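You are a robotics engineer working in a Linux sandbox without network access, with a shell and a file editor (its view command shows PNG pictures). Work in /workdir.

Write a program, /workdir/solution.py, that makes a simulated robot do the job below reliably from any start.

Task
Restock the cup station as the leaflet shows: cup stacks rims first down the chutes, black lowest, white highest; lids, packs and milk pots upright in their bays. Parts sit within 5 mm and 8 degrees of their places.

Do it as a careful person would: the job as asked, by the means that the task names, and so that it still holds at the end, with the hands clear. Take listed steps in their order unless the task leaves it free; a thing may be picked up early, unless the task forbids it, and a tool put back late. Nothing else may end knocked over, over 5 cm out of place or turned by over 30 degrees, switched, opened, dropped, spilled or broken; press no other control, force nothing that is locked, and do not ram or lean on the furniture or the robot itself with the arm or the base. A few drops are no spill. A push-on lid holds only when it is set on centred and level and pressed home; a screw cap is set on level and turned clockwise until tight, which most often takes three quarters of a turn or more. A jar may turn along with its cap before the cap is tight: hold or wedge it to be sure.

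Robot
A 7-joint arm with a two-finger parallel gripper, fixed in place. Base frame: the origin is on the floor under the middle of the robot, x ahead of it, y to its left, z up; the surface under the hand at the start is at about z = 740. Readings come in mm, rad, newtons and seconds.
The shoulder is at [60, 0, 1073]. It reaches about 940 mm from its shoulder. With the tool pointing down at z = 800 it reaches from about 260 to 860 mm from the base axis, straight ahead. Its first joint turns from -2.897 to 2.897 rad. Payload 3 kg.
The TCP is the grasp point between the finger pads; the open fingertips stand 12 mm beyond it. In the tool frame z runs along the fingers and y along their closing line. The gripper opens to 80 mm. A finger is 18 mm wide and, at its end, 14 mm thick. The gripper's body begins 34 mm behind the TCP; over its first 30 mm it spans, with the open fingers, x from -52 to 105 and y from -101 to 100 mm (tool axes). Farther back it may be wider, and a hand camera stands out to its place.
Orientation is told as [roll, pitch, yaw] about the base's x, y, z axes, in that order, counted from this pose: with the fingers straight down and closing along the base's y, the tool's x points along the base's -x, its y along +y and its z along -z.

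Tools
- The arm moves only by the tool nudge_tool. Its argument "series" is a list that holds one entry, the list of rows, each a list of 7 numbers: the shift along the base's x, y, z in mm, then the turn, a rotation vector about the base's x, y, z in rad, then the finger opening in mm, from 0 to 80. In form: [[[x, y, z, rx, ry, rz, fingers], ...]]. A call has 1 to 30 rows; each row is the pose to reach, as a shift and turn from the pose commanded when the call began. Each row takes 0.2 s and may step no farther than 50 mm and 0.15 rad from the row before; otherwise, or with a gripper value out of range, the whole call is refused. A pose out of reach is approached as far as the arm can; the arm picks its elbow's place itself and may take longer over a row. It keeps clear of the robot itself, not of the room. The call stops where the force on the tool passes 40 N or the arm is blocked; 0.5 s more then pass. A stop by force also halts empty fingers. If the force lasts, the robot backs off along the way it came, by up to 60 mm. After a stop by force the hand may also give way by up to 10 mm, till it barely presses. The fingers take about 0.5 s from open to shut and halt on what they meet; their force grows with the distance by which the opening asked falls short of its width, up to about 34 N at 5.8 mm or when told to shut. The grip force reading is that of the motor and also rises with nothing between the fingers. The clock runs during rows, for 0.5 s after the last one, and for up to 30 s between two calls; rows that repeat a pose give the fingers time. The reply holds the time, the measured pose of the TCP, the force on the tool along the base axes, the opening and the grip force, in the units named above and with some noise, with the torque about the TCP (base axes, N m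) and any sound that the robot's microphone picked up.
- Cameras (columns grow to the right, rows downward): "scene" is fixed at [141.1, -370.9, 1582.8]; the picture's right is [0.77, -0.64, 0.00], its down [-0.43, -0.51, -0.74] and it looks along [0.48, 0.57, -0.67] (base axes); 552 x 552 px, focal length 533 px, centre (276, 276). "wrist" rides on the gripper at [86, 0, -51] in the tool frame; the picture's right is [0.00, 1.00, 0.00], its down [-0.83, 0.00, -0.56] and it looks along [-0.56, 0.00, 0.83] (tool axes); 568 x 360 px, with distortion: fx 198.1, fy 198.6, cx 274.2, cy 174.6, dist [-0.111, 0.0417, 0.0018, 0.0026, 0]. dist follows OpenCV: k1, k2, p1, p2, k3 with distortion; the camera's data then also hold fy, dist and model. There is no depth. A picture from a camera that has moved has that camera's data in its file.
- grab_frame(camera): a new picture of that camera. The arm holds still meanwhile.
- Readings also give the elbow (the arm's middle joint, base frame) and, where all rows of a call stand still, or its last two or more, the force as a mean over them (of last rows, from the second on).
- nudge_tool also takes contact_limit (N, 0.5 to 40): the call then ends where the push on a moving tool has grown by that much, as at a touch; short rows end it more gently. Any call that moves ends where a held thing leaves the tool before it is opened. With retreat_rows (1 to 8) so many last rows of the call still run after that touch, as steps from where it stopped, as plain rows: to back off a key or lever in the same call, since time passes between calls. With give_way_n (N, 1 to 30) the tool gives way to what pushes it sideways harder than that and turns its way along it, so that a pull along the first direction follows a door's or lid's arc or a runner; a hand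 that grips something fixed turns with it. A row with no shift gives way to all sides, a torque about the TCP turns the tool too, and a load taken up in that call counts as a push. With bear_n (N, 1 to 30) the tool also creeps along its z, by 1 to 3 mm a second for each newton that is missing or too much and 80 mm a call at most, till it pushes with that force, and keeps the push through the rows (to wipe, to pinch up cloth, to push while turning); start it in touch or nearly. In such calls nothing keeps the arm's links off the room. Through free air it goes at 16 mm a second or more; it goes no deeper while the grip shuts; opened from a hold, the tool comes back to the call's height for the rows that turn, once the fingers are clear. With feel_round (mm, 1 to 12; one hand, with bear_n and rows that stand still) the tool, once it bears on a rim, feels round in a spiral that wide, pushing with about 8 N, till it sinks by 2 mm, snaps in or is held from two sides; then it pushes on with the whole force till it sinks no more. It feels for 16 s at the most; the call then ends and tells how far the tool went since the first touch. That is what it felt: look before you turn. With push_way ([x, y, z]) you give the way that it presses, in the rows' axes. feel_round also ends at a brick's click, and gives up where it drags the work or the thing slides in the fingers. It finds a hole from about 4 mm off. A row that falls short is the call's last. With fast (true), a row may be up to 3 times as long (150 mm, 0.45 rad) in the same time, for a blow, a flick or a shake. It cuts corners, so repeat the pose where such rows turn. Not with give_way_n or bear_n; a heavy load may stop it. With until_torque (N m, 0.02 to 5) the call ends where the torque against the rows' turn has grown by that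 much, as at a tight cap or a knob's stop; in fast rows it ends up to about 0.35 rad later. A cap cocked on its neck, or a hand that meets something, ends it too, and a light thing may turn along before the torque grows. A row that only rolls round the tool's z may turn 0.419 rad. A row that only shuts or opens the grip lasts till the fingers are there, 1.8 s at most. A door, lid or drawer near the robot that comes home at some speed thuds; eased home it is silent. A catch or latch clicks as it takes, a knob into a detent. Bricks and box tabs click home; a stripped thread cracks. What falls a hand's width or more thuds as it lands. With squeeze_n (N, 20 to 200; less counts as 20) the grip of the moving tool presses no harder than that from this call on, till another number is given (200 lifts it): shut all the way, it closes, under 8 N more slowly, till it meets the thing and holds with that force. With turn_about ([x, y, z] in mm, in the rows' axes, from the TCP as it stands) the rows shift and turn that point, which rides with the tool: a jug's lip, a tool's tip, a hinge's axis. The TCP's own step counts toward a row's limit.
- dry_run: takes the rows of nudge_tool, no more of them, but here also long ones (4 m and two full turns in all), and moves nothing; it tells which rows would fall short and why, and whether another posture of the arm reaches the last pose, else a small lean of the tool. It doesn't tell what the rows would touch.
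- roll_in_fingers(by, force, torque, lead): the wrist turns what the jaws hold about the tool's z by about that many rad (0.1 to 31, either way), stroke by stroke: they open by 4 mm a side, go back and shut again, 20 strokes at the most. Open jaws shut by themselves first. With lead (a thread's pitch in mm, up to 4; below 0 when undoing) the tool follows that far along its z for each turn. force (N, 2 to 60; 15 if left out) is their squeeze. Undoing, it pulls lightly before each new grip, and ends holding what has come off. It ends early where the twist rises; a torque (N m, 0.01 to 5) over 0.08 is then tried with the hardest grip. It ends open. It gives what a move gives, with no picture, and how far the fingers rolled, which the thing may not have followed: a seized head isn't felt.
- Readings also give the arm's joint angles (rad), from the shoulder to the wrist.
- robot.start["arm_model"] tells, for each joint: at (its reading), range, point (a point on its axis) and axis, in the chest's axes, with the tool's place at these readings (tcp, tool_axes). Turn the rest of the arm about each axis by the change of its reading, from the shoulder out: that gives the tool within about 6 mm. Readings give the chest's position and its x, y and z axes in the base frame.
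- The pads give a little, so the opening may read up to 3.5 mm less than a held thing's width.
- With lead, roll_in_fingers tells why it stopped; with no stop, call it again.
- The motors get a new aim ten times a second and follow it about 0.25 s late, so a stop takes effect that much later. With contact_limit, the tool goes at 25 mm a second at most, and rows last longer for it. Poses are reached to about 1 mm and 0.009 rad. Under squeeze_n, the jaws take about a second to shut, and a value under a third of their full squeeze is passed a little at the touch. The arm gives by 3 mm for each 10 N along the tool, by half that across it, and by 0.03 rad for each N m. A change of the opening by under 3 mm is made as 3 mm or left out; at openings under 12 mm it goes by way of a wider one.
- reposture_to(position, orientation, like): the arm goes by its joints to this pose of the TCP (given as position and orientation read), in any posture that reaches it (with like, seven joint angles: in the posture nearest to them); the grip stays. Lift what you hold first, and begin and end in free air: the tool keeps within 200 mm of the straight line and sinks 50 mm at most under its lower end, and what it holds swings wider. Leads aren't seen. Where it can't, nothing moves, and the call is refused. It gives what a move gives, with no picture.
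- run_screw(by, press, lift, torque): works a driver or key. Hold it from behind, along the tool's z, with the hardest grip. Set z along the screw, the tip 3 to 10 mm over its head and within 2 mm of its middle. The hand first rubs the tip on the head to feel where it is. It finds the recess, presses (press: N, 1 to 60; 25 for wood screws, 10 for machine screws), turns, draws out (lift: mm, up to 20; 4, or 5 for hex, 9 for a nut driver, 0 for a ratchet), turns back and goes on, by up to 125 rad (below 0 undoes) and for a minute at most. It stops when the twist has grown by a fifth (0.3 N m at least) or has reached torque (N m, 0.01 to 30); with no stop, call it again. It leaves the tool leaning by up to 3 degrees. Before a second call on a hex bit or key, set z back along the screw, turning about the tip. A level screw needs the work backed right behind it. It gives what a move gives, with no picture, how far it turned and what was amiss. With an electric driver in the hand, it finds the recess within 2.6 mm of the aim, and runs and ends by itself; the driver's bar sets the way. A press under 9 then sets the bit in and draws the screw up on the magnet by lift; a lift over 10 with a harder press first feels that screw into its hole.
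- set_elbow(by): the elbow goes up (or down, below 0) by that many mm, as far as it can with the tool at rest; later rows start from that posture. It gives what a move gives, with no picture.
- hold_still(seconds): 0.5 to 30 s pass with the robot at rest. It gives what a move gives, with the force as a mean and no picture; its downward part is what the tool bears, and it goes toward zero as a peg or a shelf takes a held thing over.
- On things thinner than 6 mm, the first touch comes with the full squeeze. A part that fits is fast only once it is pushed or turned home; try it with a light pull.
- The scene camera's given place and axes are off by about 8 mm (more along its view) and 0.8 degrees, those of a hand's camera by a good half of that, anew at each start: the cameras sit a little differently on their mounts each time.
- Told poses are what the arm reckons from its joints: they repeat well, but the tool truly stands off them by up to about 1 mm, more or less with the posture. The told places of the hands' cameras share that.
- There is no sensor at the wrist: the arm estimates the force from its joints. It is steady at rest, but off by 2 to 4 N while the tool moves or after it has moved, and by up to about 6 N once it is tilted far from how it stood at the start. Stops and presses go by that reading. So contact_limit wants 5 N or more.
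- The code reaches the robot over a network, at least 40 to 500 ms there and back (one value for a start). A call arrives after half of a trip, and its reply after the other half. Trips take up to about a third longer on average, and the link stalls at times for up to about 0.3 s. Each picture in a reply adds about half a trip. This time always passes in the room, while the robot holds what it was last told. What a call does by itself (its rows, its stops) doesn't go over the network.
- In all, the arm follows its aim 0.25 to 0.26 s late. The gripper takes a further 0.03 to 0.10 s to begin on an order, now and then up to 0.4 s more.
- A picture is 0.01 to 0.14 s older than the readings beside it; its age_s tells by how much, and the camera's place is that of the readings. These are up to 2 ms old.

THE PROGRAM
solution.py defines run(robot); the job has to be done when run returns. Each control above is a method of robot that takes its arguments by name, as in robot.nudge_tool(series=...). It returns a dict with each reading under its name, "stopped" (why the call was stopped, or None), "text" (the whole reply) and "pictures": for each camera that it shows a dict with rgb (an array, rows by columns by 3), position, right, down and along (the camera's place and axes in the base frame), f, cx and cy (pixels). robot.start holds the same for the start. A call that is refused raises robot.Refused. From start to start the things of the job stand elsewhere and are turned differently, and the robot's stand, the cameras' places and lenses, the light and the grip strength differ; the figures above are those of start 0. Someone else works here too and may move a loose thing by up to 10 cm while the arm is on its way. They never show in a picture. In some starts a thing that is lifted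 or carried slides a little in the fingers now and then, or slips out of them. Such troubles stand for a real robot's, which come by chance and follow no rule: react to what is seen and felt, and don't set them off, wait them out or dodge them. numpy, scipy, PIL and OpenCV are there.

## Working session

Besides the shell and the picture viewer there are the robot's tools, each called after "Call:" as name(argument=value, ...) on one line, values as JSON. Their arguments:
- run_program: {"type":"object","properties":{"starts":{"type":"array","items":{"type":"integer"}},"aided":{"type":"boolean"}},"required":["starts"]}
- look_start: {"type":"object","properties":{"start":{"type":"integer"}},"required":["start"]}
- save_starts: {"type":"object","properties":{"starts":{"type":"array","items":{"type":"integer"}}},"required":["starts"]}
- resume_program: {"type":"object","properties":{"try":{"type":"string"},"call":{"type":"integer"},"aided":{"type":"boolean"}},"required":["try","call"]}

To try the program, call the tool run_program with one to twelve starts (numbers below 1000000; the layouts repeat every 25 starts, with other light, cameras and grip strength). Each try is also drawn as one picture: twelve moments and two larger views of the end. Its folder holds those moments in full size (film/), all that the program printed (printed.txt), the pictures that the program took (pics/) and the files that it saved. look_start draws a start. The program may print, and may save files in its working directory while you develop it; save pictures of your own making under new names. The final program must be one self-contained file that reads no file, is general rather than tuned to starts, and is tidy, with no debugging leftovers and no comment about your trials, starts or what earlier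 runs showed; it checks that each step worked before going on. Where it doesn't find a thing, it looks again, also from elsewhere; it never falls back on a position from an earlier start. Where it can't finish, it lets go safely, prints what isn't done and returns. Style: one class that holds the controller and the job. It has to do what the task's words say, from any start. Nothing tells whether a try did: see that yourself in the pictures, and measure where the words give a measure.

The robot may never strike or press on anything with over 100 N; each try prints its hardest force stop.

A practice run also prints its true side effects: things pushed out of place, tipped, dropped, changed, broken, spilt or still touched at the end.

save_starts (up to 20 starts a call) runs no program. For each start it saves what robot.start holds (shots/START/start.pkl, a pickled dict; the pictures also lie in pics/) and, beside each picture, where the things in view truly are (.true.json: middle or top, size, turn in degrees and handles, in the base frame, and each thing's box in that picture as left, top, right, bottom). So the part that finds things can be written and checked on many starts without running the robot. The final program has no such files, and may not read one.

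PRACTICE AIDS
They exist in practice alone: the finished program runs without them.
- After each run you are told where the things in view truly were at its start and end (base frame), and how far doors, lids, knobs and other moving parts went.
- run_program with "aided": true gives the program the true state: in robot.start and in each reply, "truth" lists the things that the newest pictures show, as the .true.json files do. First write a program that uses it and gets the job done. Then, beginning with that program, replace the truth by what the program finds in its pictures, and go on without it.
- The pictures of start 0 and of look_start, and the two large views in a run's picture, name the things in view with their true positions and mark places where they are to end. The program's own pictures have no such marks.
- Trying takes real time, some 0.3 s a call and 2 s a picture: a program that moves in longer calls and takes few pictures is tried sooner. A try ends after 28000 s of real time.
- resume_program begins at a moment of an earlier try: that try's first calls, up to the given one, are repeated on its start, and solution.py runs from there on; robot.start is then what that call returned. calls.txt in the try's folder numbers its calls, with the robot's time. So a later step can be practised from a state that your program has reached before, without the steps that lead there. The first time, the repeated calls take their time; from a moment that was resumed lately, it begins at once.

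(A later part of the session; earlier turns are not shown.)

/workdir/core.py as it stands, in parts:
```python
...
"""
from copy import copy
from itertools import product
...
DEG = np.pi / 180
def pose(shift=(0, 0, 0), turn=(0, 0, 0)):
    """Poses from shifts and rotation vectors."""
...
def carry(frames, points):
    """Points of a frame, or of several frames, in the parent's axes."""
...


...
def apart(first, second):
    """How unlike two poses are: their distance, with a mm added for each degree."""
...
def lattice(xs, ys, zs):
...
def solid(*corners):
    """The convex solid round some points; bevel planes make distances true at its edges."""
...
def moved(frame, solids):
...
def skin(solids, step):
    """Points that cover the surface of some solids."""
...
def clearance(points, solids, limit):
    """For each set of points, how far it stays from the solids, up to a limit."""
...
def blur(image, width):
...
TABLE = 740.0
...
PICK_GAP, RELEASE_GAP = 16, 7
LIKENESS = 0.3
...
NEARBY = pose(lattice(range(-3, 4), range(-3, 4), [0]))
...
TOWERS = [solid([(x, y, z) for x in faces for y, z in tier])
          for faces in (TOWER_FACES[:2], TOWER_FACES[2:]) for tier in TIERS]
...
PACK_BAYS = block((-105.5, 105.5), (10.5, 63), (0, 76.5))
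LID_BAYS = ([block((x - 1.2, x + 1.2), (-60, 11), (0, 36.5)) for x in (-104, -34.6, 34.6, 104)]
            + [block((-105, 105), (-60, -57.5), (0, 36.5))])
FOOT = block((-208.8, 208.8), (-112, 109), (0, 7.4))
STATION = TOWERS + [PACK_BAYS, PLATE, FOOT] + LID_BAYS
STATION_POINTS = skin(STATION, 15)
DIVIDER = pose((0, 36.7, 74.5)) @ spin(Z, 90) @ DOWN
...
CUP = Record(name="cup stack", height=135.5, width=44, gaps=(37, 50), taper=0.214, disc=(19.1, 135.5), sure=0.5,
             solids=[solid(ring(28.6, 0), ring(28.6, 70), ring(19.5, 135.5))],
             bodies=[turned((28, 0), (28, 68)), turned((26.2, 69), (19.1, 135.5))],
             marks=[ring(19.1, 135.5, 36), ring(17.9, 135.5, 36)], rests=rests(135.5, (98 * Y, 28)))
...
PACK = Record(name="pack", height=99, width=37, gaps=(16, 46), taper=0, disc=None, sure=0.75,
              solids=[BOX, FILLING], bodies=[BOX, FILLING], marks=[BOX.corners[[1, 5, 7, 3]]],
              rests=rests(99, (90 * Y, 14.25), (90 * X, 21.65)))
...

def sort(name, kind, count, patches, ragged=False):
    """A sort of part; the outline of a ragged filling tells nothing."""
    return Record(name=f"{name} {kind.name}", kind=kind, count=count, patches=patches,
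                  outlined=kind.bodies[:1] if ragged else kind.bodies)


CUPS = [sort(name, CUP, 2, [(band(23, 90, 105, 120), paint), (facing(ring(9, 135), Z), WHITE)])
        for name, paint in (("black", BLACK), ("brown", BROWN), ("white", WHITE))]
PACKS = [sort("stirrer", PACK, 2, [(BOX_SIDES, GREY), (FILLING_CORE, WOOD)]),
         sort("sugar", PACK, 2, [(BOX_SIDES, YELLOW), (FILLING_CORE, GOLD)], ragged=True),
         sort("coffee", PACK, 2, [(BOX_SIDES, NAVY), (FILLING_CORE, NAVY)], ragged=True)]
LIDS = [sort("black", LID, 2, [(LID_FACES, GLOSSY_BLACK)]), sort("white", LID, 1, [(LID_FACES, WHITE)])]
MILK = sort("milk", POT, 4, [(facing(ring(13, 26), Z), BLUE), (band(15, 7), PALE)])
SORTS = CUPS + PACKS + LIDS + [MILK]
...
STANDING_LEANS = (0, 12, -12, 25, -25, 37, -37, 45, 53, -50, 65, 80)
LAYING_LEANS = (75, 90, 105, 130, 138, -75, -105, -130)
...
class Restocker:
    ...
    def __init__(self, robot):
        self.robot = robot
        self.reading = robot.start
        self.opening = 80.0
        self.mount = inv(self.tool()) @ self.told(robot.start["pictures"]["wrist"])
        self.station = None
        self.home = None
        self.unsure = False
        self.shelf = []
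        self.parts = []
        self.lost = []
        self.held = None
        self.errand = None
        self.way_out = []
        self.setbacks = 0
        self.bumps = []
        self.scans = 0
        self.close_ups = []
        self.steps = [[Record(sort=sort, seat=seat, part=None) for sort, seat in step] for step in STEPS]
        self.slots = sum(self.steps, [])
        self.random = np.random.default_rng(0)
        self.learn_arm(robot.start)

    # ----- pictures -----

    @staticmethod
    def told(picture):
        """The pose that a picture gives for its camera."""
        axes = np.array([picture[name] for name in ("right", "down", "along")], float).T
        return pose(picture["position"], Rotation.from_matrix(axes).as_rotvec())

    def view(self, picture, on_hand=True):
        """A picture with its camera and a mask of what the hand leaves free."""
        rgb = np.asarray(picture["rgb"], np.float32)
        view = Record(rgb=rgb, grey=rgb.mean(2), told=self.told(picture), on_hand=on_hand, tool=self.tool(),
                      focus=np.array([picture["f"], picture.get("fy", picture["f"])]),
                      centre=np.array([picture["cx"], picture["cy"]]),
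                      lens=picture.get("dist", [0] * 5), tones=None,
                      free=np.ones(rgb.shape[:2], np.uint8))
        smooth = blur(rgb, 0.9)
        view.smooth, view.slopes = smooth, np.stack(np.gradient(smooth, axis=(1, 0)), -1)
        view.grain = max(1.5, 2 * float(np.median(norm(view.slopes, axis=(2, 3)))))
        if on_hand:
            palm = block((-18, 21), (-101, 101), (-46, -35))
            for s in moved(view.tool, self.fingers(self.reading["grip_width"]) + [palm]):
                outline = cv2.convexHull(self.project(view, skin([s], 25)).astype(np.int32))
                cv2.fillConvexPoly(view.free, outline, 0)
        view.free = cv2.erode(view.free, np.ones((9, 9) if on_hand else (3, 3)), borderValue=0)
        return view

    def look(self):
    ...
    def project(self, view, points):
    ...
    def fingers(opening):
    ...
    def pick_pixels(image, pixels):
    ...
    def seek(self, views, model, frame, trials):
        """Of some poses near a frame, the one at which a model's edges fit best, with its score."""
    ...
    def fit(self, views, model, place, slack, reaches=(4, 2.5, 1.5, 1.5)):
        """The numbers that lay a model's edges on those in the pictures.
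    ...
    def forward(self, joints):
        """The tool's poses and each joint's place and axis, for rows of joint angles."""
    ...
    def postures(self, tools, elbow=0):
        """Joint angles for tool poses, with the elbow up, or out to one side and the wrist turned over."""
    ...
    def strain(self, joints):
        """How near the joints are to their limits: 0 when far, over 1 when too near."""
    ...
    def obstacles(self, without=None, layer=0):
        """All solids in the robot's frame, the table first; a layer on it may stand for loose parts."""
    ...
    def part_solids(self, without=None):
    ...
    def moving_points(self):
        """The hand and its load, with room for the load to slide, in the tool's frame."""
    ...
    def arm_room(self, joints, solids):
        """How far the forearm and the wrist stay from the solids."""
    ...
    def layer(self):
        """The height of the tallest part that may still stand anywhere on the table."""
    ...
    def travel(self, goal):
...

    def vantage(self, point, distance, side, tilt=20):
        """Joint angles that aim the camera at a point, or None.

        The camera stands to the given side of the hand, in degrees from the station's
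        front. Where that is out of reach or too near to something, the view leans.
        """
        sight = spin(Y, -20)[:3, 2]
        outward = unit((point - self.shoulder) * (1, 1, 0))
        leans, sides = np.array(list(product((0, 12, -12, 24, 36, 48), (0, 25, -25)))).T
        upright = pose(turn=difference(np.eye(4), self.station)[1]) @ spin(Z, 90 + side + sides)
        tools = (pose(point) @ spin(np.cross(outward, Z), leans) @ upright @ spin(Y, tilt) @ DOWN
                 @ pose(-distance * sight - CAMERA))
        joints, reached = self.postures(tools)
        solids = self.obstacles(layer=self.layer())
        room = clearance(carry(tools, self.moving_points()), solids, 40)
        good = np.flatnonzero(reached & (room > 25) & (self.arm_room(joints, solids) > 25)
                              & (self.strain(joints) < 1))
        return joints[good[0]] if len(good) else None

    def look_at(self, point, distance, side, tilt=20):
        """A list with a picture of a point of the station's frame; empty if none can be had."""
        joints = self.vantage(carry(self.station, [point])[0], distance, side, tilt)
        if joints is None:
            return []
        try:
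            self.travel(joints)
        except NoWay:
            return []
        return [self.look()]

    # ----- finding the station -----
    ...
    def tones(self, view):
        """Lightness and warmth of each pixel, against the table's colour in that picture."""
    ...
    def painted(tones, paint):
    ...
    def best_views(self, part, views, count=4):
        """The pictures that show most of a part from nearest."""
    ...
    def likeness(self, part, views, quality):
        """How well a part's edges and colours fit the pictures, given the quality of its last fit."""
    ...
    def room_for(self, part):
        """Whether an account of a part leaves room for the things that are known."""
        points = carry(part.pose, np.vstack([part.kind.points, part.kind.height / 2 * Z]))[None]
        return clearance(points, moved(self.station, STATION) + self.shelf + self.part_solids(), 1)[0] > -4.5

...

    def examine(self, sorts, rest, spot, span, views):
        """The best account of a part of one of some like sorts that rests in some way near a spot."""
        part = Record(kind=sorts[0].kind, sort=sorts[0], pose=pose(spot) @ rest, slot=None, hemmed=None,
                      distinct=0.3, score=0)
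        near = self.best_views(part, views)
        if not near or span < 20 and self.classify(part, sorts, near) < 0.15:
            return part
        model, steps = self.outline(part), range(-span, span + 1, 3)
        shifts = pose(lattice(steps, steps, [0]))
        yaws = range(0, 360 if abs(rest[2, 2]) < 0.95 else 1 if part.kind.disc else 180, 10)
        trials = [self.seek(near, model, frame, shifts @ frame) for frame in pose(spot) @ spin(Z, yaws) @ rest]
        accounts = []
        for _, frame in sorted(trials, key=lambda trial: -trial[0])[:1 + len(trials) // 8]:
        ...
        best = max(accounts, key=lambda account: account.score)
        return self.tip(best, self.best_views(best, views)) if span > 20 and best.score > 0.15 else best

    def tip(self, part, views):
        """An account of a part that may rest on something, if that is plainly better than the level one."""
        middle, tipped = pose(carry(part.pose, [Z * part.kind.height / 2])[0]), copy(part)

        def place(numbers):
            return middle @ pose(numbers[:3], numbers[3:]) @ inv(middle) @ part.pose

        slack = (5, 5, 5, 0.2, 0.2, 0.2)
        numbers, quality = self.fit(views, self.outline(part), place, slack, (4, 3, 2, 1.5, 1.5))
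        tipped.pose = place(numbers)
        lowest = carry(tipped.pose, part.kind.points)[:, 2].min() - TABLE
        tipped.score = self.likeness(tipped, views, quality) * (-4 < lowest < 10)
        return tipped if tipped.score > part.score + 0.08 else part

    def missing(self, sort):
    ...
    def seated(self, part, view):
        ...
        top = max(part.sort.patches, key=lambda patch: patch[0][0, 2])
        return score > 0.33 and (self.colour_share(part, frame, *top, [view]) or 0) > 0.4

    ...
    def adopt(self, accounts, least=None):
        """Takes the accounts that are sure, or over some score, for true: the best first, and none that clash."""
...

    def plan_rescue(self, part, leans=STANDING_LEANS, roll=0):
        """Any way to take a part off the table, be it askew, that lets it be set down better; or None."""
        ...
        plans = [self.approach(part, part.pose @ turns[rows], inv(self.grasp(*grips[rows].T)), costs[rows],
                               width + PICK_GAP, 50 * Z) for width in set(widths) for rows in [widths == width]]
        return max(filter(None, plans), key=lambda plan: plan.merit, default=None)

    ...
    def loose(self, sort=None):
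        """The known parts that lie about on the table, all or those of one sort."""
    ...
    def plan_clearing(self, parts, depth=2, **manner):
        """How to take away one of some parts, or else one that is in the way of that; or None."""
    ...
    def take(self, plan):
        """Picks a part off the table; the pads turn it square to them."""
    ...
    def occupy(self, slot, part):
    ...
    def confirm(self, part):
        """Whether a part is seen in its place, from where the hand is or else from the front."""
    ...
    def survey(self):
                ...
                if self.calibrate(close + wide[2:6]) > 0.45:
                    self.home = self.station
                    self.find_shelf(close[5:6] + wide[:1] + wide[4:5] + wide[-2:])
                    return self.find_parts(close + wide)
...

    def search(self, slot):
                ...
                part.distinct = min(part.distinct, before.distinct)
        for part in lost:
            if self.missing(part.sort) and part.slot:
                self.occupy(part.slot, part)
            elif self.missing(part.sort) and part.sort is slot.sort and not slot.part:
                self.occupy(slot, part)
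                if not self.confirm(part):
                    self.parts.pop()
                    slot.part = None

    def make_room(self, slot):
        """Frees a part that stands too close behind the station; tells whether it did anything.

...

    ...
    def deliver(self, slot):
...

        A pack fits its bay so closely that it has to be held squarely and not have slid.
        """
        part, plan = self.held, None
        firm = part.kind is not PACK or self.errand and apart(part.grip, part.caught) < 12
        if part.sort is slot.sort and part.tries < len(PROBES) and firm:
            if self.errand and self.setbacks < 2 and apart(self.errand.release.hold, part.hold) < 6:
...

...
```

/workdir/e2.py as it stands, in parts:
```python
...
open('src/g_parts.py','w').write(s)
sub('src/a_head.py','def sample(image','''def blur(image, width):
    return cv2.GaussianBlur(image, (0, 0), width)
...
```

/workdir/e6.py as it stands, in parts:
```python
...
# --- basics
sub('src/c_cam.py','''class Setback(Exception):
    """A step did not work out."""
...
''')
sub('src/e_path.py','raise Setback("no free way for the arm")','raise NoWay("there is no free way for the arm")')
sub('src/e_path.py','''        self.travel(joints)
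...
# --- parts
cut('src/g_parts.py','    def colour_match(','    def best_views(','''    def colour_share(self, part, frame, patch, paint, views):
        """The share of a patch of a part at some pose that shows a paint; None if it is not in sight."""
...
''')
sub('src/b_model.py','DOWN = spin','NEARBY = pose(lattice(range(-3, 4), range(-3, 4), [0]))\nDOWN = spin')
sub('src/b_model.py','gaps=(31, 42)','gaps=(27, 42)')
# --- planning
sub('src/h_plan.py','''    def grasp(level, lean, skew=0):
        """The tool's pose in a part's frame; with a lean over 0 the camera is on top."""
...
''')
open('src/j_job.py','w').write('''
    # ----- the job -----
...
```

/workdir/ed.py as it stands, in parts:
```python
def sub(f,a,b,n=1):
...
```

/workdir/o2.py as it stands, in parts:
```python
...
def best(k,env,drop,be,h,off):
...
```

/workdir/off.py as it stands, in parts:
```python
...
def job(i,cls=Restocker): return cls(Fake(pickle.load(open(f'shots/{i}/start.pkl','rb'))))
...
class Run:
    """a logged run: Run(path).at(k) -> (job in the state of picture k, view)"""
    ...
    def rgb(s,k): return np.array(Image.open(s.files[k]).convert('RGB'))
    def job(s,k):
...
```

```bash
cd /workdir; python3 - <<'E'
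from ed import sub
sub('src/c_cam.py','''                      free=np.ones(rgb.shape[:2], np.uint8))
''','''                      joints=self.joints(), free=np.ones(rgb.shape[:2], np.uint8))
''')
sub('src/c_cam.py','''            for s in moved(view.tool, self.fingers(self.reading["grip_width"]) + [palm]):
                outline = cv2.convexHull(self.project(view, skin([s], 25)).astype(np.int32))
                cv2.fillConvexPoly(view.free, outline, 0)
        view.free = cv2.erode(view.free, np.ones((9, 9) if on_hand else (3, 3)), borderValue=0)
        return view
''','''            view.free = self.beside(view, moved(view.tool, self.fingers(self.reading["grip_width"]) + [palm]))
        view.free = cv2.erode(view.free, np.ones((9, 9) if on_hand else (3, 3)), borderValue=0)
        return view

    def beside(self, view, solids):
        """A mask of the free pixels on which none of some solids falls."""
        mask = view.free.copy()
        for s in solids:
            cv2.fillConvexPoly(mask, cv2.convexHull(self.project(view, skin([s], 25)).astype(np.int32)), 0)
        return mask
''')
sub('src/c_cam.py','''        self.close_ups = []
''','''        self.close_ups = []
        self.empty_views = []
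''')
sub('src/e_path.py','''        joints, reached = self.postures(tools)
        solids = self.obstacles(layer=self.layer())
        room = clearance(carry(tools, self.moving_points()), solids, 40)
        good = np.flatnonzero(reached & (room > 25) & (self.arm_room(joints, solids) > 25)
                              & (self.strain(joints) < 1))
        return joints[good[0]] if len(good) else None

    def look_at(self, point, distance, side, tilt=20):
        """A list with a picture of a point of the station's frame; empty if none can be had."""
        joints = self.vantage(carry(self.station, [point])[0], distance, side, tilt)
        if joints is None:
            return []
        try:
            self.travel(joints)
        except NoWay:
            return []
        return [self.look()]
''','''        joints, reached = self.postures(tools)
        return joints[reached & (self.strain(joints) < 1)]

    def look_from(self, joints, margin):
        """A list with a picture from the first of some postures that is clear; empty if none can be had."""
        if len(joints):
            solids = self.obstacles(layer=self.layer())
            room = clearance(carry(self.forward(joints)[0], self.moving_points()), solids, 40)
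            for posture in joints[np.minimum(room, self.arm_room(joints, solids)) > margin][:1]:
                with suppress(NoWay):
                    self.travel(posture)
                    return [self.look()]
        return []

    def look_at(self, point, distance, side, tilt=20):
        """A list with a picture of a point of the station's frame, or an empty one."""
        return self.look_from(self.vantages(carry(self.station, [point])[0], distance, side, tilt), 25)
''')
sub('src/e_path.py','''    def vantage(self, point, distance, side, tilt=20):
        """Joint angles that aim the camera at a point, or None.

        The camera stands to the given side of the hand, in degrees from the station's
        front. Where that is out of reach or too near to something, the view leans.
''','''    def vantages(self, point, distance, side, tilt):
        """Postures that aim the camera at a point, best first.

        The camera stands to the given side of the hand, in degrees from the station's
        front. The later postures lean, in case the first are too near to something.
''')
sub('src/a_head.py','from copy import copy','from contextlib import suppress\nfrom copy import copy')
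sub('src/b_model.py','''STATION_POINTS =''','''CORE = TOWERS + LID_BAYS + [FOOT, solid(PACK_BAYS.corners * (1, 1, 0.68))]
STATION_POINTS =''')
sub('src/g_parts.py','''moved(self.station, STATION) + self.shelf + self.part_solids(), 1)''','''moved(self.station, CORE) + self.shelf + self.part_solids(part), 1)''')
sub('src/g_parts.py','''    def tip(self, part, views):
        """An account of a part that may rest on something, if that is plainly better than the level one."""
        middle, tipped = pose(carry(part.pose, [Z * part.kind.height / 2])[0]), copy(part)

        def place(numbers):
            return middle @ pose(numbers[:3], numbers[3:]) @ inv(middle) @ part.pose

        slack = (5, 5, 5, 0.2, 0.2, 0.2)
        numbers, quality = self.fit(views, self.outline(part), place, slack, (4, 3, 2, 1.5, 1.5))
        tipped.pose = place(numbers)
        lowest = carry(tipped.pose, part.kind.points)[:, 2].min() - TABLE
        tipped.score = self.likeness(tipped, views, quality) * (-4 < lowest < 10)
        return tipped if tipped.score > part.score + 0.08 else part
''','''    def tipped(self, part, views):
        """An account of a part as it fits the pictures when it need not rest level."""
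        middle, tipped = pose(Z * part.kind.height / 2), copy(part)

        def place(numbers):
            return part.pose @ middle @ pose(numbers[:3], numbers[3:]) @ inv(middle)

        slack = (5, 5, 5, 0.2, 0.2, 1e-6 if part.kind.disc else 0.2)
        numbers, quality = self.fit(views, self.outline(part), place, slack, (4, 3, 2, 1.5, 1.5))
        tipped.pose = place(numbers)
        tipped.score = self.likeness(tipped, views, quality)
        return tipped

    @staticmethod
    def altitude(part):
        return carry(part.pose, part.kind.points)[:, 2].min() - TABLE
''')
sub('src/g_parts.py','''        return self.tip(best, self.best_views(best, views)) if span > 20 and best.score > 0.15 else best
''','''        if span > 20 and best.score > 0.15:
            tipped = self.tipped(best, self.best_views(best, views))
            if tipped.score > best.score + 0.08 and -4 < self.altitude(tipped) < 10:
                return tipped
        return best
''')
sub('src/g_parts.py','''        part = Record(kind=sorts[0].kind, sort=sorts[0], pose=pose(spot) @ rest, slot=None, hemmed=None,
                      distinct=0.3, score=0)
''','''        part = self.account(sorts[0], pose(spot) @ rest)
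''')
sub('src/g_parts.py','''    def examine(self''','''    @staticmethod
    def account(sort, frame):
        return Record(kind=sort.kind, sort=sort, pose=frame, slot=None, hemmed=None, distinct=0.3, score=0)

    def examine(self''')
open('src/g_rests.py','w').write('''
    # ----- finding parts that fell on the station -----

    def compare(self):
        """Pictures of the station like the first ones, with maps of what has changed for no known reason."""
        views, window = [], np.ones((5, 5), np.uint8)
        for empty in self.empty_views:
            for view in self.look_from(empty.joints[None], 12):
                old = empty.smooth * np.median(view.smooth / (empty.smooth + 1), axis=(0, 1))
                gap = np.maximum(view.smooth - cv2.dilate(old, window), cv2.erode(old, window) - view.smooth)
                change = np.minimum(norm(gap.clip(0), axis=2) / (0.25 * old.mean(2) + 10), 1)
                telling = cv2.erode(self.beside(view, self.part_solids()) * empty.free, window, borderValue=0)
                view.change = np.where(telling, change, 0.4).astype(np.float32)
                views.append(view)
        return views

    def changed_spots(self, views):
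        """The points over the station that have changed in most pictures."""
        spots = carry(self.station, lattice(range(-140, 141, 5), range(-115, 111, 5), range(20, 151, 5)))
        votes = np.mean([self.pick_pixels(blur(view.change, 7), self.project(view, spots)) for view in views], 0)
        votes[clearance(spots[:, None], moved(self.station, CORE[:-7]) + self.part_solids(), 10) < 8] = 0
        for _ in range(3):
            yield (spot := spots[votes.argmax()])
            votes[norm(spots - spot, axis=1) < 40] = 0

    def jitter(self, kind, frames, size, count):
        """For each of some poses of a part, itself and others that are shifted and turned at random."""
        steps = self.random.normal(0, size, (*frames.shape[:-2], count, 6))
        steps[..., 0, :] = 0
        turns = steps[..., 3:] * (1, 1, not kind.disc) * 2.5 / kind.height
        middle = pose(Z * kind.height / 2)
        return frames[..., None, :, :] @ middle @ pose(steps[..., :3], turns) @ inv(middle)

    def cover(self, sort, frames, views):
        """For poses of a part, how well it would account for the changes and the colours in the pictures."""
        points, middle = sort.kind.points, Z * sort.kind.height / 2
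        body = middle + 0.85 * (points[::len(points) // 40] - middle)
        total = 0
        for view in views:
            total += self.pick_pixels(view.change, self.project(view, carry(frames, body))).mean(-1)
            for patch, paint in sort.patches:
                shown = view.change * self.painted(self.tones(view), paint)
                total += 0.3 * self.pick_pixels(shown, self.project(view, carry(frames, patch[::3, :3]))).mean(-1)
        return total

    def hunt(self, sort, spot, views):
        """The best account of a part that rests in any way round a point."""
        kind, turns = sort.kind, Rotation.random(60, self.random).as_rotvec()
        frames = pose(spot, turns) @ pose(-Z * kind.height / 2)
        for size in (8, 8, 5, 5, 3, 3):
            trials = self.jitter(kind, frames, size, 40)
            covers = self.cover(sort, trials, views)
            frames = trials[np.arange(len(frames)), covers.argmax(1)]
        accounts = [self.account(sort, frame) for frame in frames[np.argsort(-covers.max(1))]]
        near = self.best_views(accounts[0], views)
        for size, count in ((3, 40), (2.5, 20), (1.5, 8)):
            for part in accounts[:count]:
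                part.score, part.pose = self.seek(
                    near, self.outline(part), part.pose, self.jitter(kind, part.pose, size, 300))
            accounts = sorted(accounts[:count], key=lambda part: -part.score)
        return max((self.tipped(part, near) for part in accounts), key=lambda part: part.score)

    def find_on_station(self, sorts):
        """Adds missing parts that rest on the station, in their places or not."""
        views = self.compare()
        for spot, sort in product(self.changed_spots(views) if len(views) > 2 else [], sorts):
            if self.missing(sort):
                self.adopt([self.hunt(sort, spot, views)], LIKENESS)
        for part, slot in product(self.loose(), self.slots):
            if part.sort is slot.sort and not slot.part and self.in_place(part, slot):
                self.occupy(slot, part)
        return views

    def in_place(self, part, slot):
        """Whether an account of a part agrees with a place."""
        offset, middle = inv(self.station @ slot.seat) @ part.pose, Z * part.kind.height / 2
        return norm(carry(offset, [middle]) - middle) < 5.5 and offset[2, 2] > np.cos(10 * DEG)
''')
sub('src/j_job.py','''                    self.home = self.station
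''','''                    self.home, self.empty_views = self.station, close
''')
sub('src/j_job.py','''        for part in lost:
            if self.missing(part.sort) and part.slot:
                self.occupy(part.slot, part)
            elif self.missing(part.sort) and part.sort is slot.sort and not slot.part:
                self.occupy(slot, part)
                if not self.confirm(part):
                    self.parts.pop()
                    slot.part = None
''','''        for part in lost:
            place = part.slot or slot
            if self.missing(part.sort) and part.sort is place.sort and not place.part:
                self.occupy(place, part)
                if not self.confirm(part):
                    self.parts.pop()
                    place.part = None
        if sorts := [sort for sort in SORTS if self.missing(sort) and any(part.sort is sort for part in lost)]:
            self.close_ups += self.find_on_station(sorts)
''')
sub('src/j_job.py','''            self.errand = None
            if not self.make_room(slot):
''','''            self.errand = None
            if not self.clear_station() and not self.make_room(slot):
''')
sub('src/j_job.py','''    def make_room(self''','''    def clear_station(self):
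        """Takes up a part that lies about on the station; tells whether it did."""
        fallen = [part for part in self.loose() if self.altitude(part) > 5]
        for roll, leans in product((0, 12, 22, 35), (STANDING_LEANS, LAYING_LEANS)):
            if plan := self.plan_clearing(fallen, 0, leans=leans, roll=roll, gap=9):
                self.take(plan)
                return True
        return False

    def make_room(self''')
sub('src/j_job.py','''        firm = part.kind is not PACK or self.errand and apart(part.grip, part.caught) < 12
''','''        firm = part.kind is CUP or self.errand and apart(part.grip, part.caught) < 12
''')
sub('src/j_job.py','''        A pack fits its bay so closely that it has to be held squarely and not have slid.
''','''        All but a cup stack have to be held as planned, and must not have slid.
''')
sub('src/h_plan.py','''leans=STANDING_LEANS, roll=0):''','''leans=STANDING_LEANS, roll=0, gap=PICK_GAP):''')
sub('src/h_plan.py','''                               width + PICK_GAP, 50 * Z) for width''','''                               width + gap, 50 * Z) for width''')
sub('src/g_parts.py','''return score > 0.33 and''','''return score > part.sort.seated and''')
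sub('src/b_model.py','''def sort(name, kind, count, patches, ragged=False):
    """A sort of part; the outline of a ragged filling tells nothing."""
    return Record(name=f"{name} {kind.name}", kind=kind, count=count, patches=patches,
''','''def sort(name, kind, count, seated, patches, ragged=False):
    """A sort of part, with how well its edges show in its place; those of a ragged filling tell nothing."""
    return Record(name=f"{name} {kind.name}", kind=kind, count=count, seated=seated, patches=patches,
''')
s=open('src/b_model.py').read()
s=s.replace('CUP, 2, [','CUP, 2, 0.55, [').replace('PACK, 2, [','PACK, 2, 0.45, [').replace('LID, 2, [','LID, 2, 0.45, [').replace('LID, 1, [','LID, 1, 0.63, [').replace('POT, 4, [','POT, 4, 0.65, [')
open('src/b_model.py','w').write(s)
E
grep -n "vantage(" *.py src/*.py | grep -v core.py | grep -v solution | head -3
cat > w7.py <<'E'
from off import *
# seated scores in the inspection pictures
for name in sys.argv[1:]:
    r=Run(name); ks=[k for k,e in enumerate(r.log) if 'inspect' in e['tag']][:3]; j=r.job(ks[0]); vs=[r.view(j,k) for k in ks]; out=[]
    for sl in j.slots:
        if sl.part: out.append('%d:'%[k for k,q in enumerate(j.slots) if q is sl][0]+'/'.join('%d'%(100*j.seek([v],j.outline(sl.part),sl.part.pose,sl.part.pose@NEARBY)[0]) for v in vs))
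    print(name,*out)
E
./build.sh; ./par.sh w7.py 017_start31 016_start32 016_start34 016_start29 015_start5 014_start3
```

```text
017_start31 0:80/0/73 1:79/0/80 2:0/0/76 3:0/80/74 5:0/0/67 6:67/73/63 7:68/68/68 8:67/58/60 9:81/72/76 10:67/77/65 11:78/76/68 12:43/57/47 13:61/32/44 14:52/46/57 15:91/90/90 16:90/90/92 17:88/85/91 18:86/92/92
016_start34 0:82/0/80 1:82/0/80 2:17/0/75 3:0/80/74 4:0/82/80 5:0/14/72 6:70/76/71 7:64/68/73 8:71/70/59 9:80/75/77 10:69/75/68 11:82/78/71 12:53/65/54 13:61/45/51 14:89/84/89 15:91/92/94 16:93/91/93 17:90/91/94 18:89/92/95
015_start5 0:82/0/75 1:82/0/80 2:0/0/84 3:0/76/73 4:0/84/82 5:0/0/80 6:72/69/64 7:64/71/65 8:73/59/62 9:78/68/62 10:67/75/64 11:78/77/54 12:49/61/46 13:62/43/41 14:86/87/89 15:94/93/92 16:91/91/94 17:87/89/91
016_start32 0:81/0/79 1:84/0/81 2:0/0/82 3:0/82/78 4:0/79/81 5:0/14/70 6:72/75/66 7:65/67/75 8:71/47/73 9:82/77/78 10:77/74/69 11:81/79/68 12:46/61/53 13:58/45/55 14:88/85/88 15:91/92/94 16:93/92/94 17:89/86/93 18:89/91/91
016_start29 0:77/0/70 1:81/0/78 2:19/0/74 3:0/78/76 4:0/81/78 5:0/9/70 6:68/71/64 7:60/70/67 8:63/64/52 10:70/73/61 11:74/69/67 12:48/65/46 13:61/43/49 14:86/88/89 15:91/92/94 16:91/92/94 17:89/88/93 18:87/92/93
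014_start3 0:78/0/66 1:77/0/70 2:14/0/64 3:0/81/62 4:0/77/69 5:0/9/82 6:59/69/54 7:58/61/68 8:67/57/51 9:74/63/62 10:73/74/62 11:74/72/64 12:44/56/30 13:54/34/32 14:85/86/81 15:87/88/89 16:92/90/91 17:90/86/87 18:86/89/90
```

```bash
cd /workdir; ls; wc -l src/*.py; cat build.sh
```

```text
base.py
build.sh
cal.pkl
cal2.pkl
cal5.npy
cal6.npy
col.py
core.py
dev1.py
dev2.py
dev3.py
dev4.py
devbase.py
e1.py
e2.py
e3.py
e4.py
e5.py
e6.py
ed.py
ex1.py
ex2.py
ex3.py
ex4.py
exlib.py
g0.py
kin.py
lf.py
m1.py
mont.py
nt.sh
o1.py
o10.py
o11.py
o12.py
o13.py
o14.py
o15.py
o16.py
o2.py
o3.py
o4.py
o5.py
o6.py
o7.py
o8.py
o9.py
off.py
p1.py
p10.py
p11.py
p12.py
p2.py
p3.py
p4.py
p5.py
p6.py
p7.py
p8.py
p9.py
par.sh
pics
q1.py
q10.py
q11.py
q12.py
q2.py
q3.py
q4.py
q5.py
q6.py
q7.py
q8.py
q9.py
r1.py
r2.py
r3.py
r4.py
r5.py
r6.py
r7.py
r8.py
runp1.sh
runs
s1.py
s10.py
s2.py
s3.py
s4.py
s5.py
s6.py
s7.py
s8.py
s9.py
shots
solution.py
src
src_old1
start0
t1.py
t2.py
t3.py
t4.py
t5.py
t6.py
t7.py
t8.py
tb.py
tl.py
v
w1.py
w2.py
w3.py
w4.py
w5.py
w6.py
w7.py
z1.py
z2.py
z3.py
z3.sh
z4.py
z5.py
z6.py
   177 src/a_head.py
   168 src/b_model.py
   195 src/c_cam.py
   131 src/d_arm.py
   172 src/e_path.py
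   142 src/f_station.py
   253 src/g_parts.py
    77 src/g_rests.py
   261 src/h_plan.py
   185 src/i_hand.py
   200 src/j_job.py
     4 src/z_run.py
  1965 total
#!/bin/bash
# usage: build.sh [dev files...]
cd /workdir; cat src/[a-y]_*.py > core.py
if [ $# -gt 0 ]; then cat core.py "$@" > solution.py; fi
```

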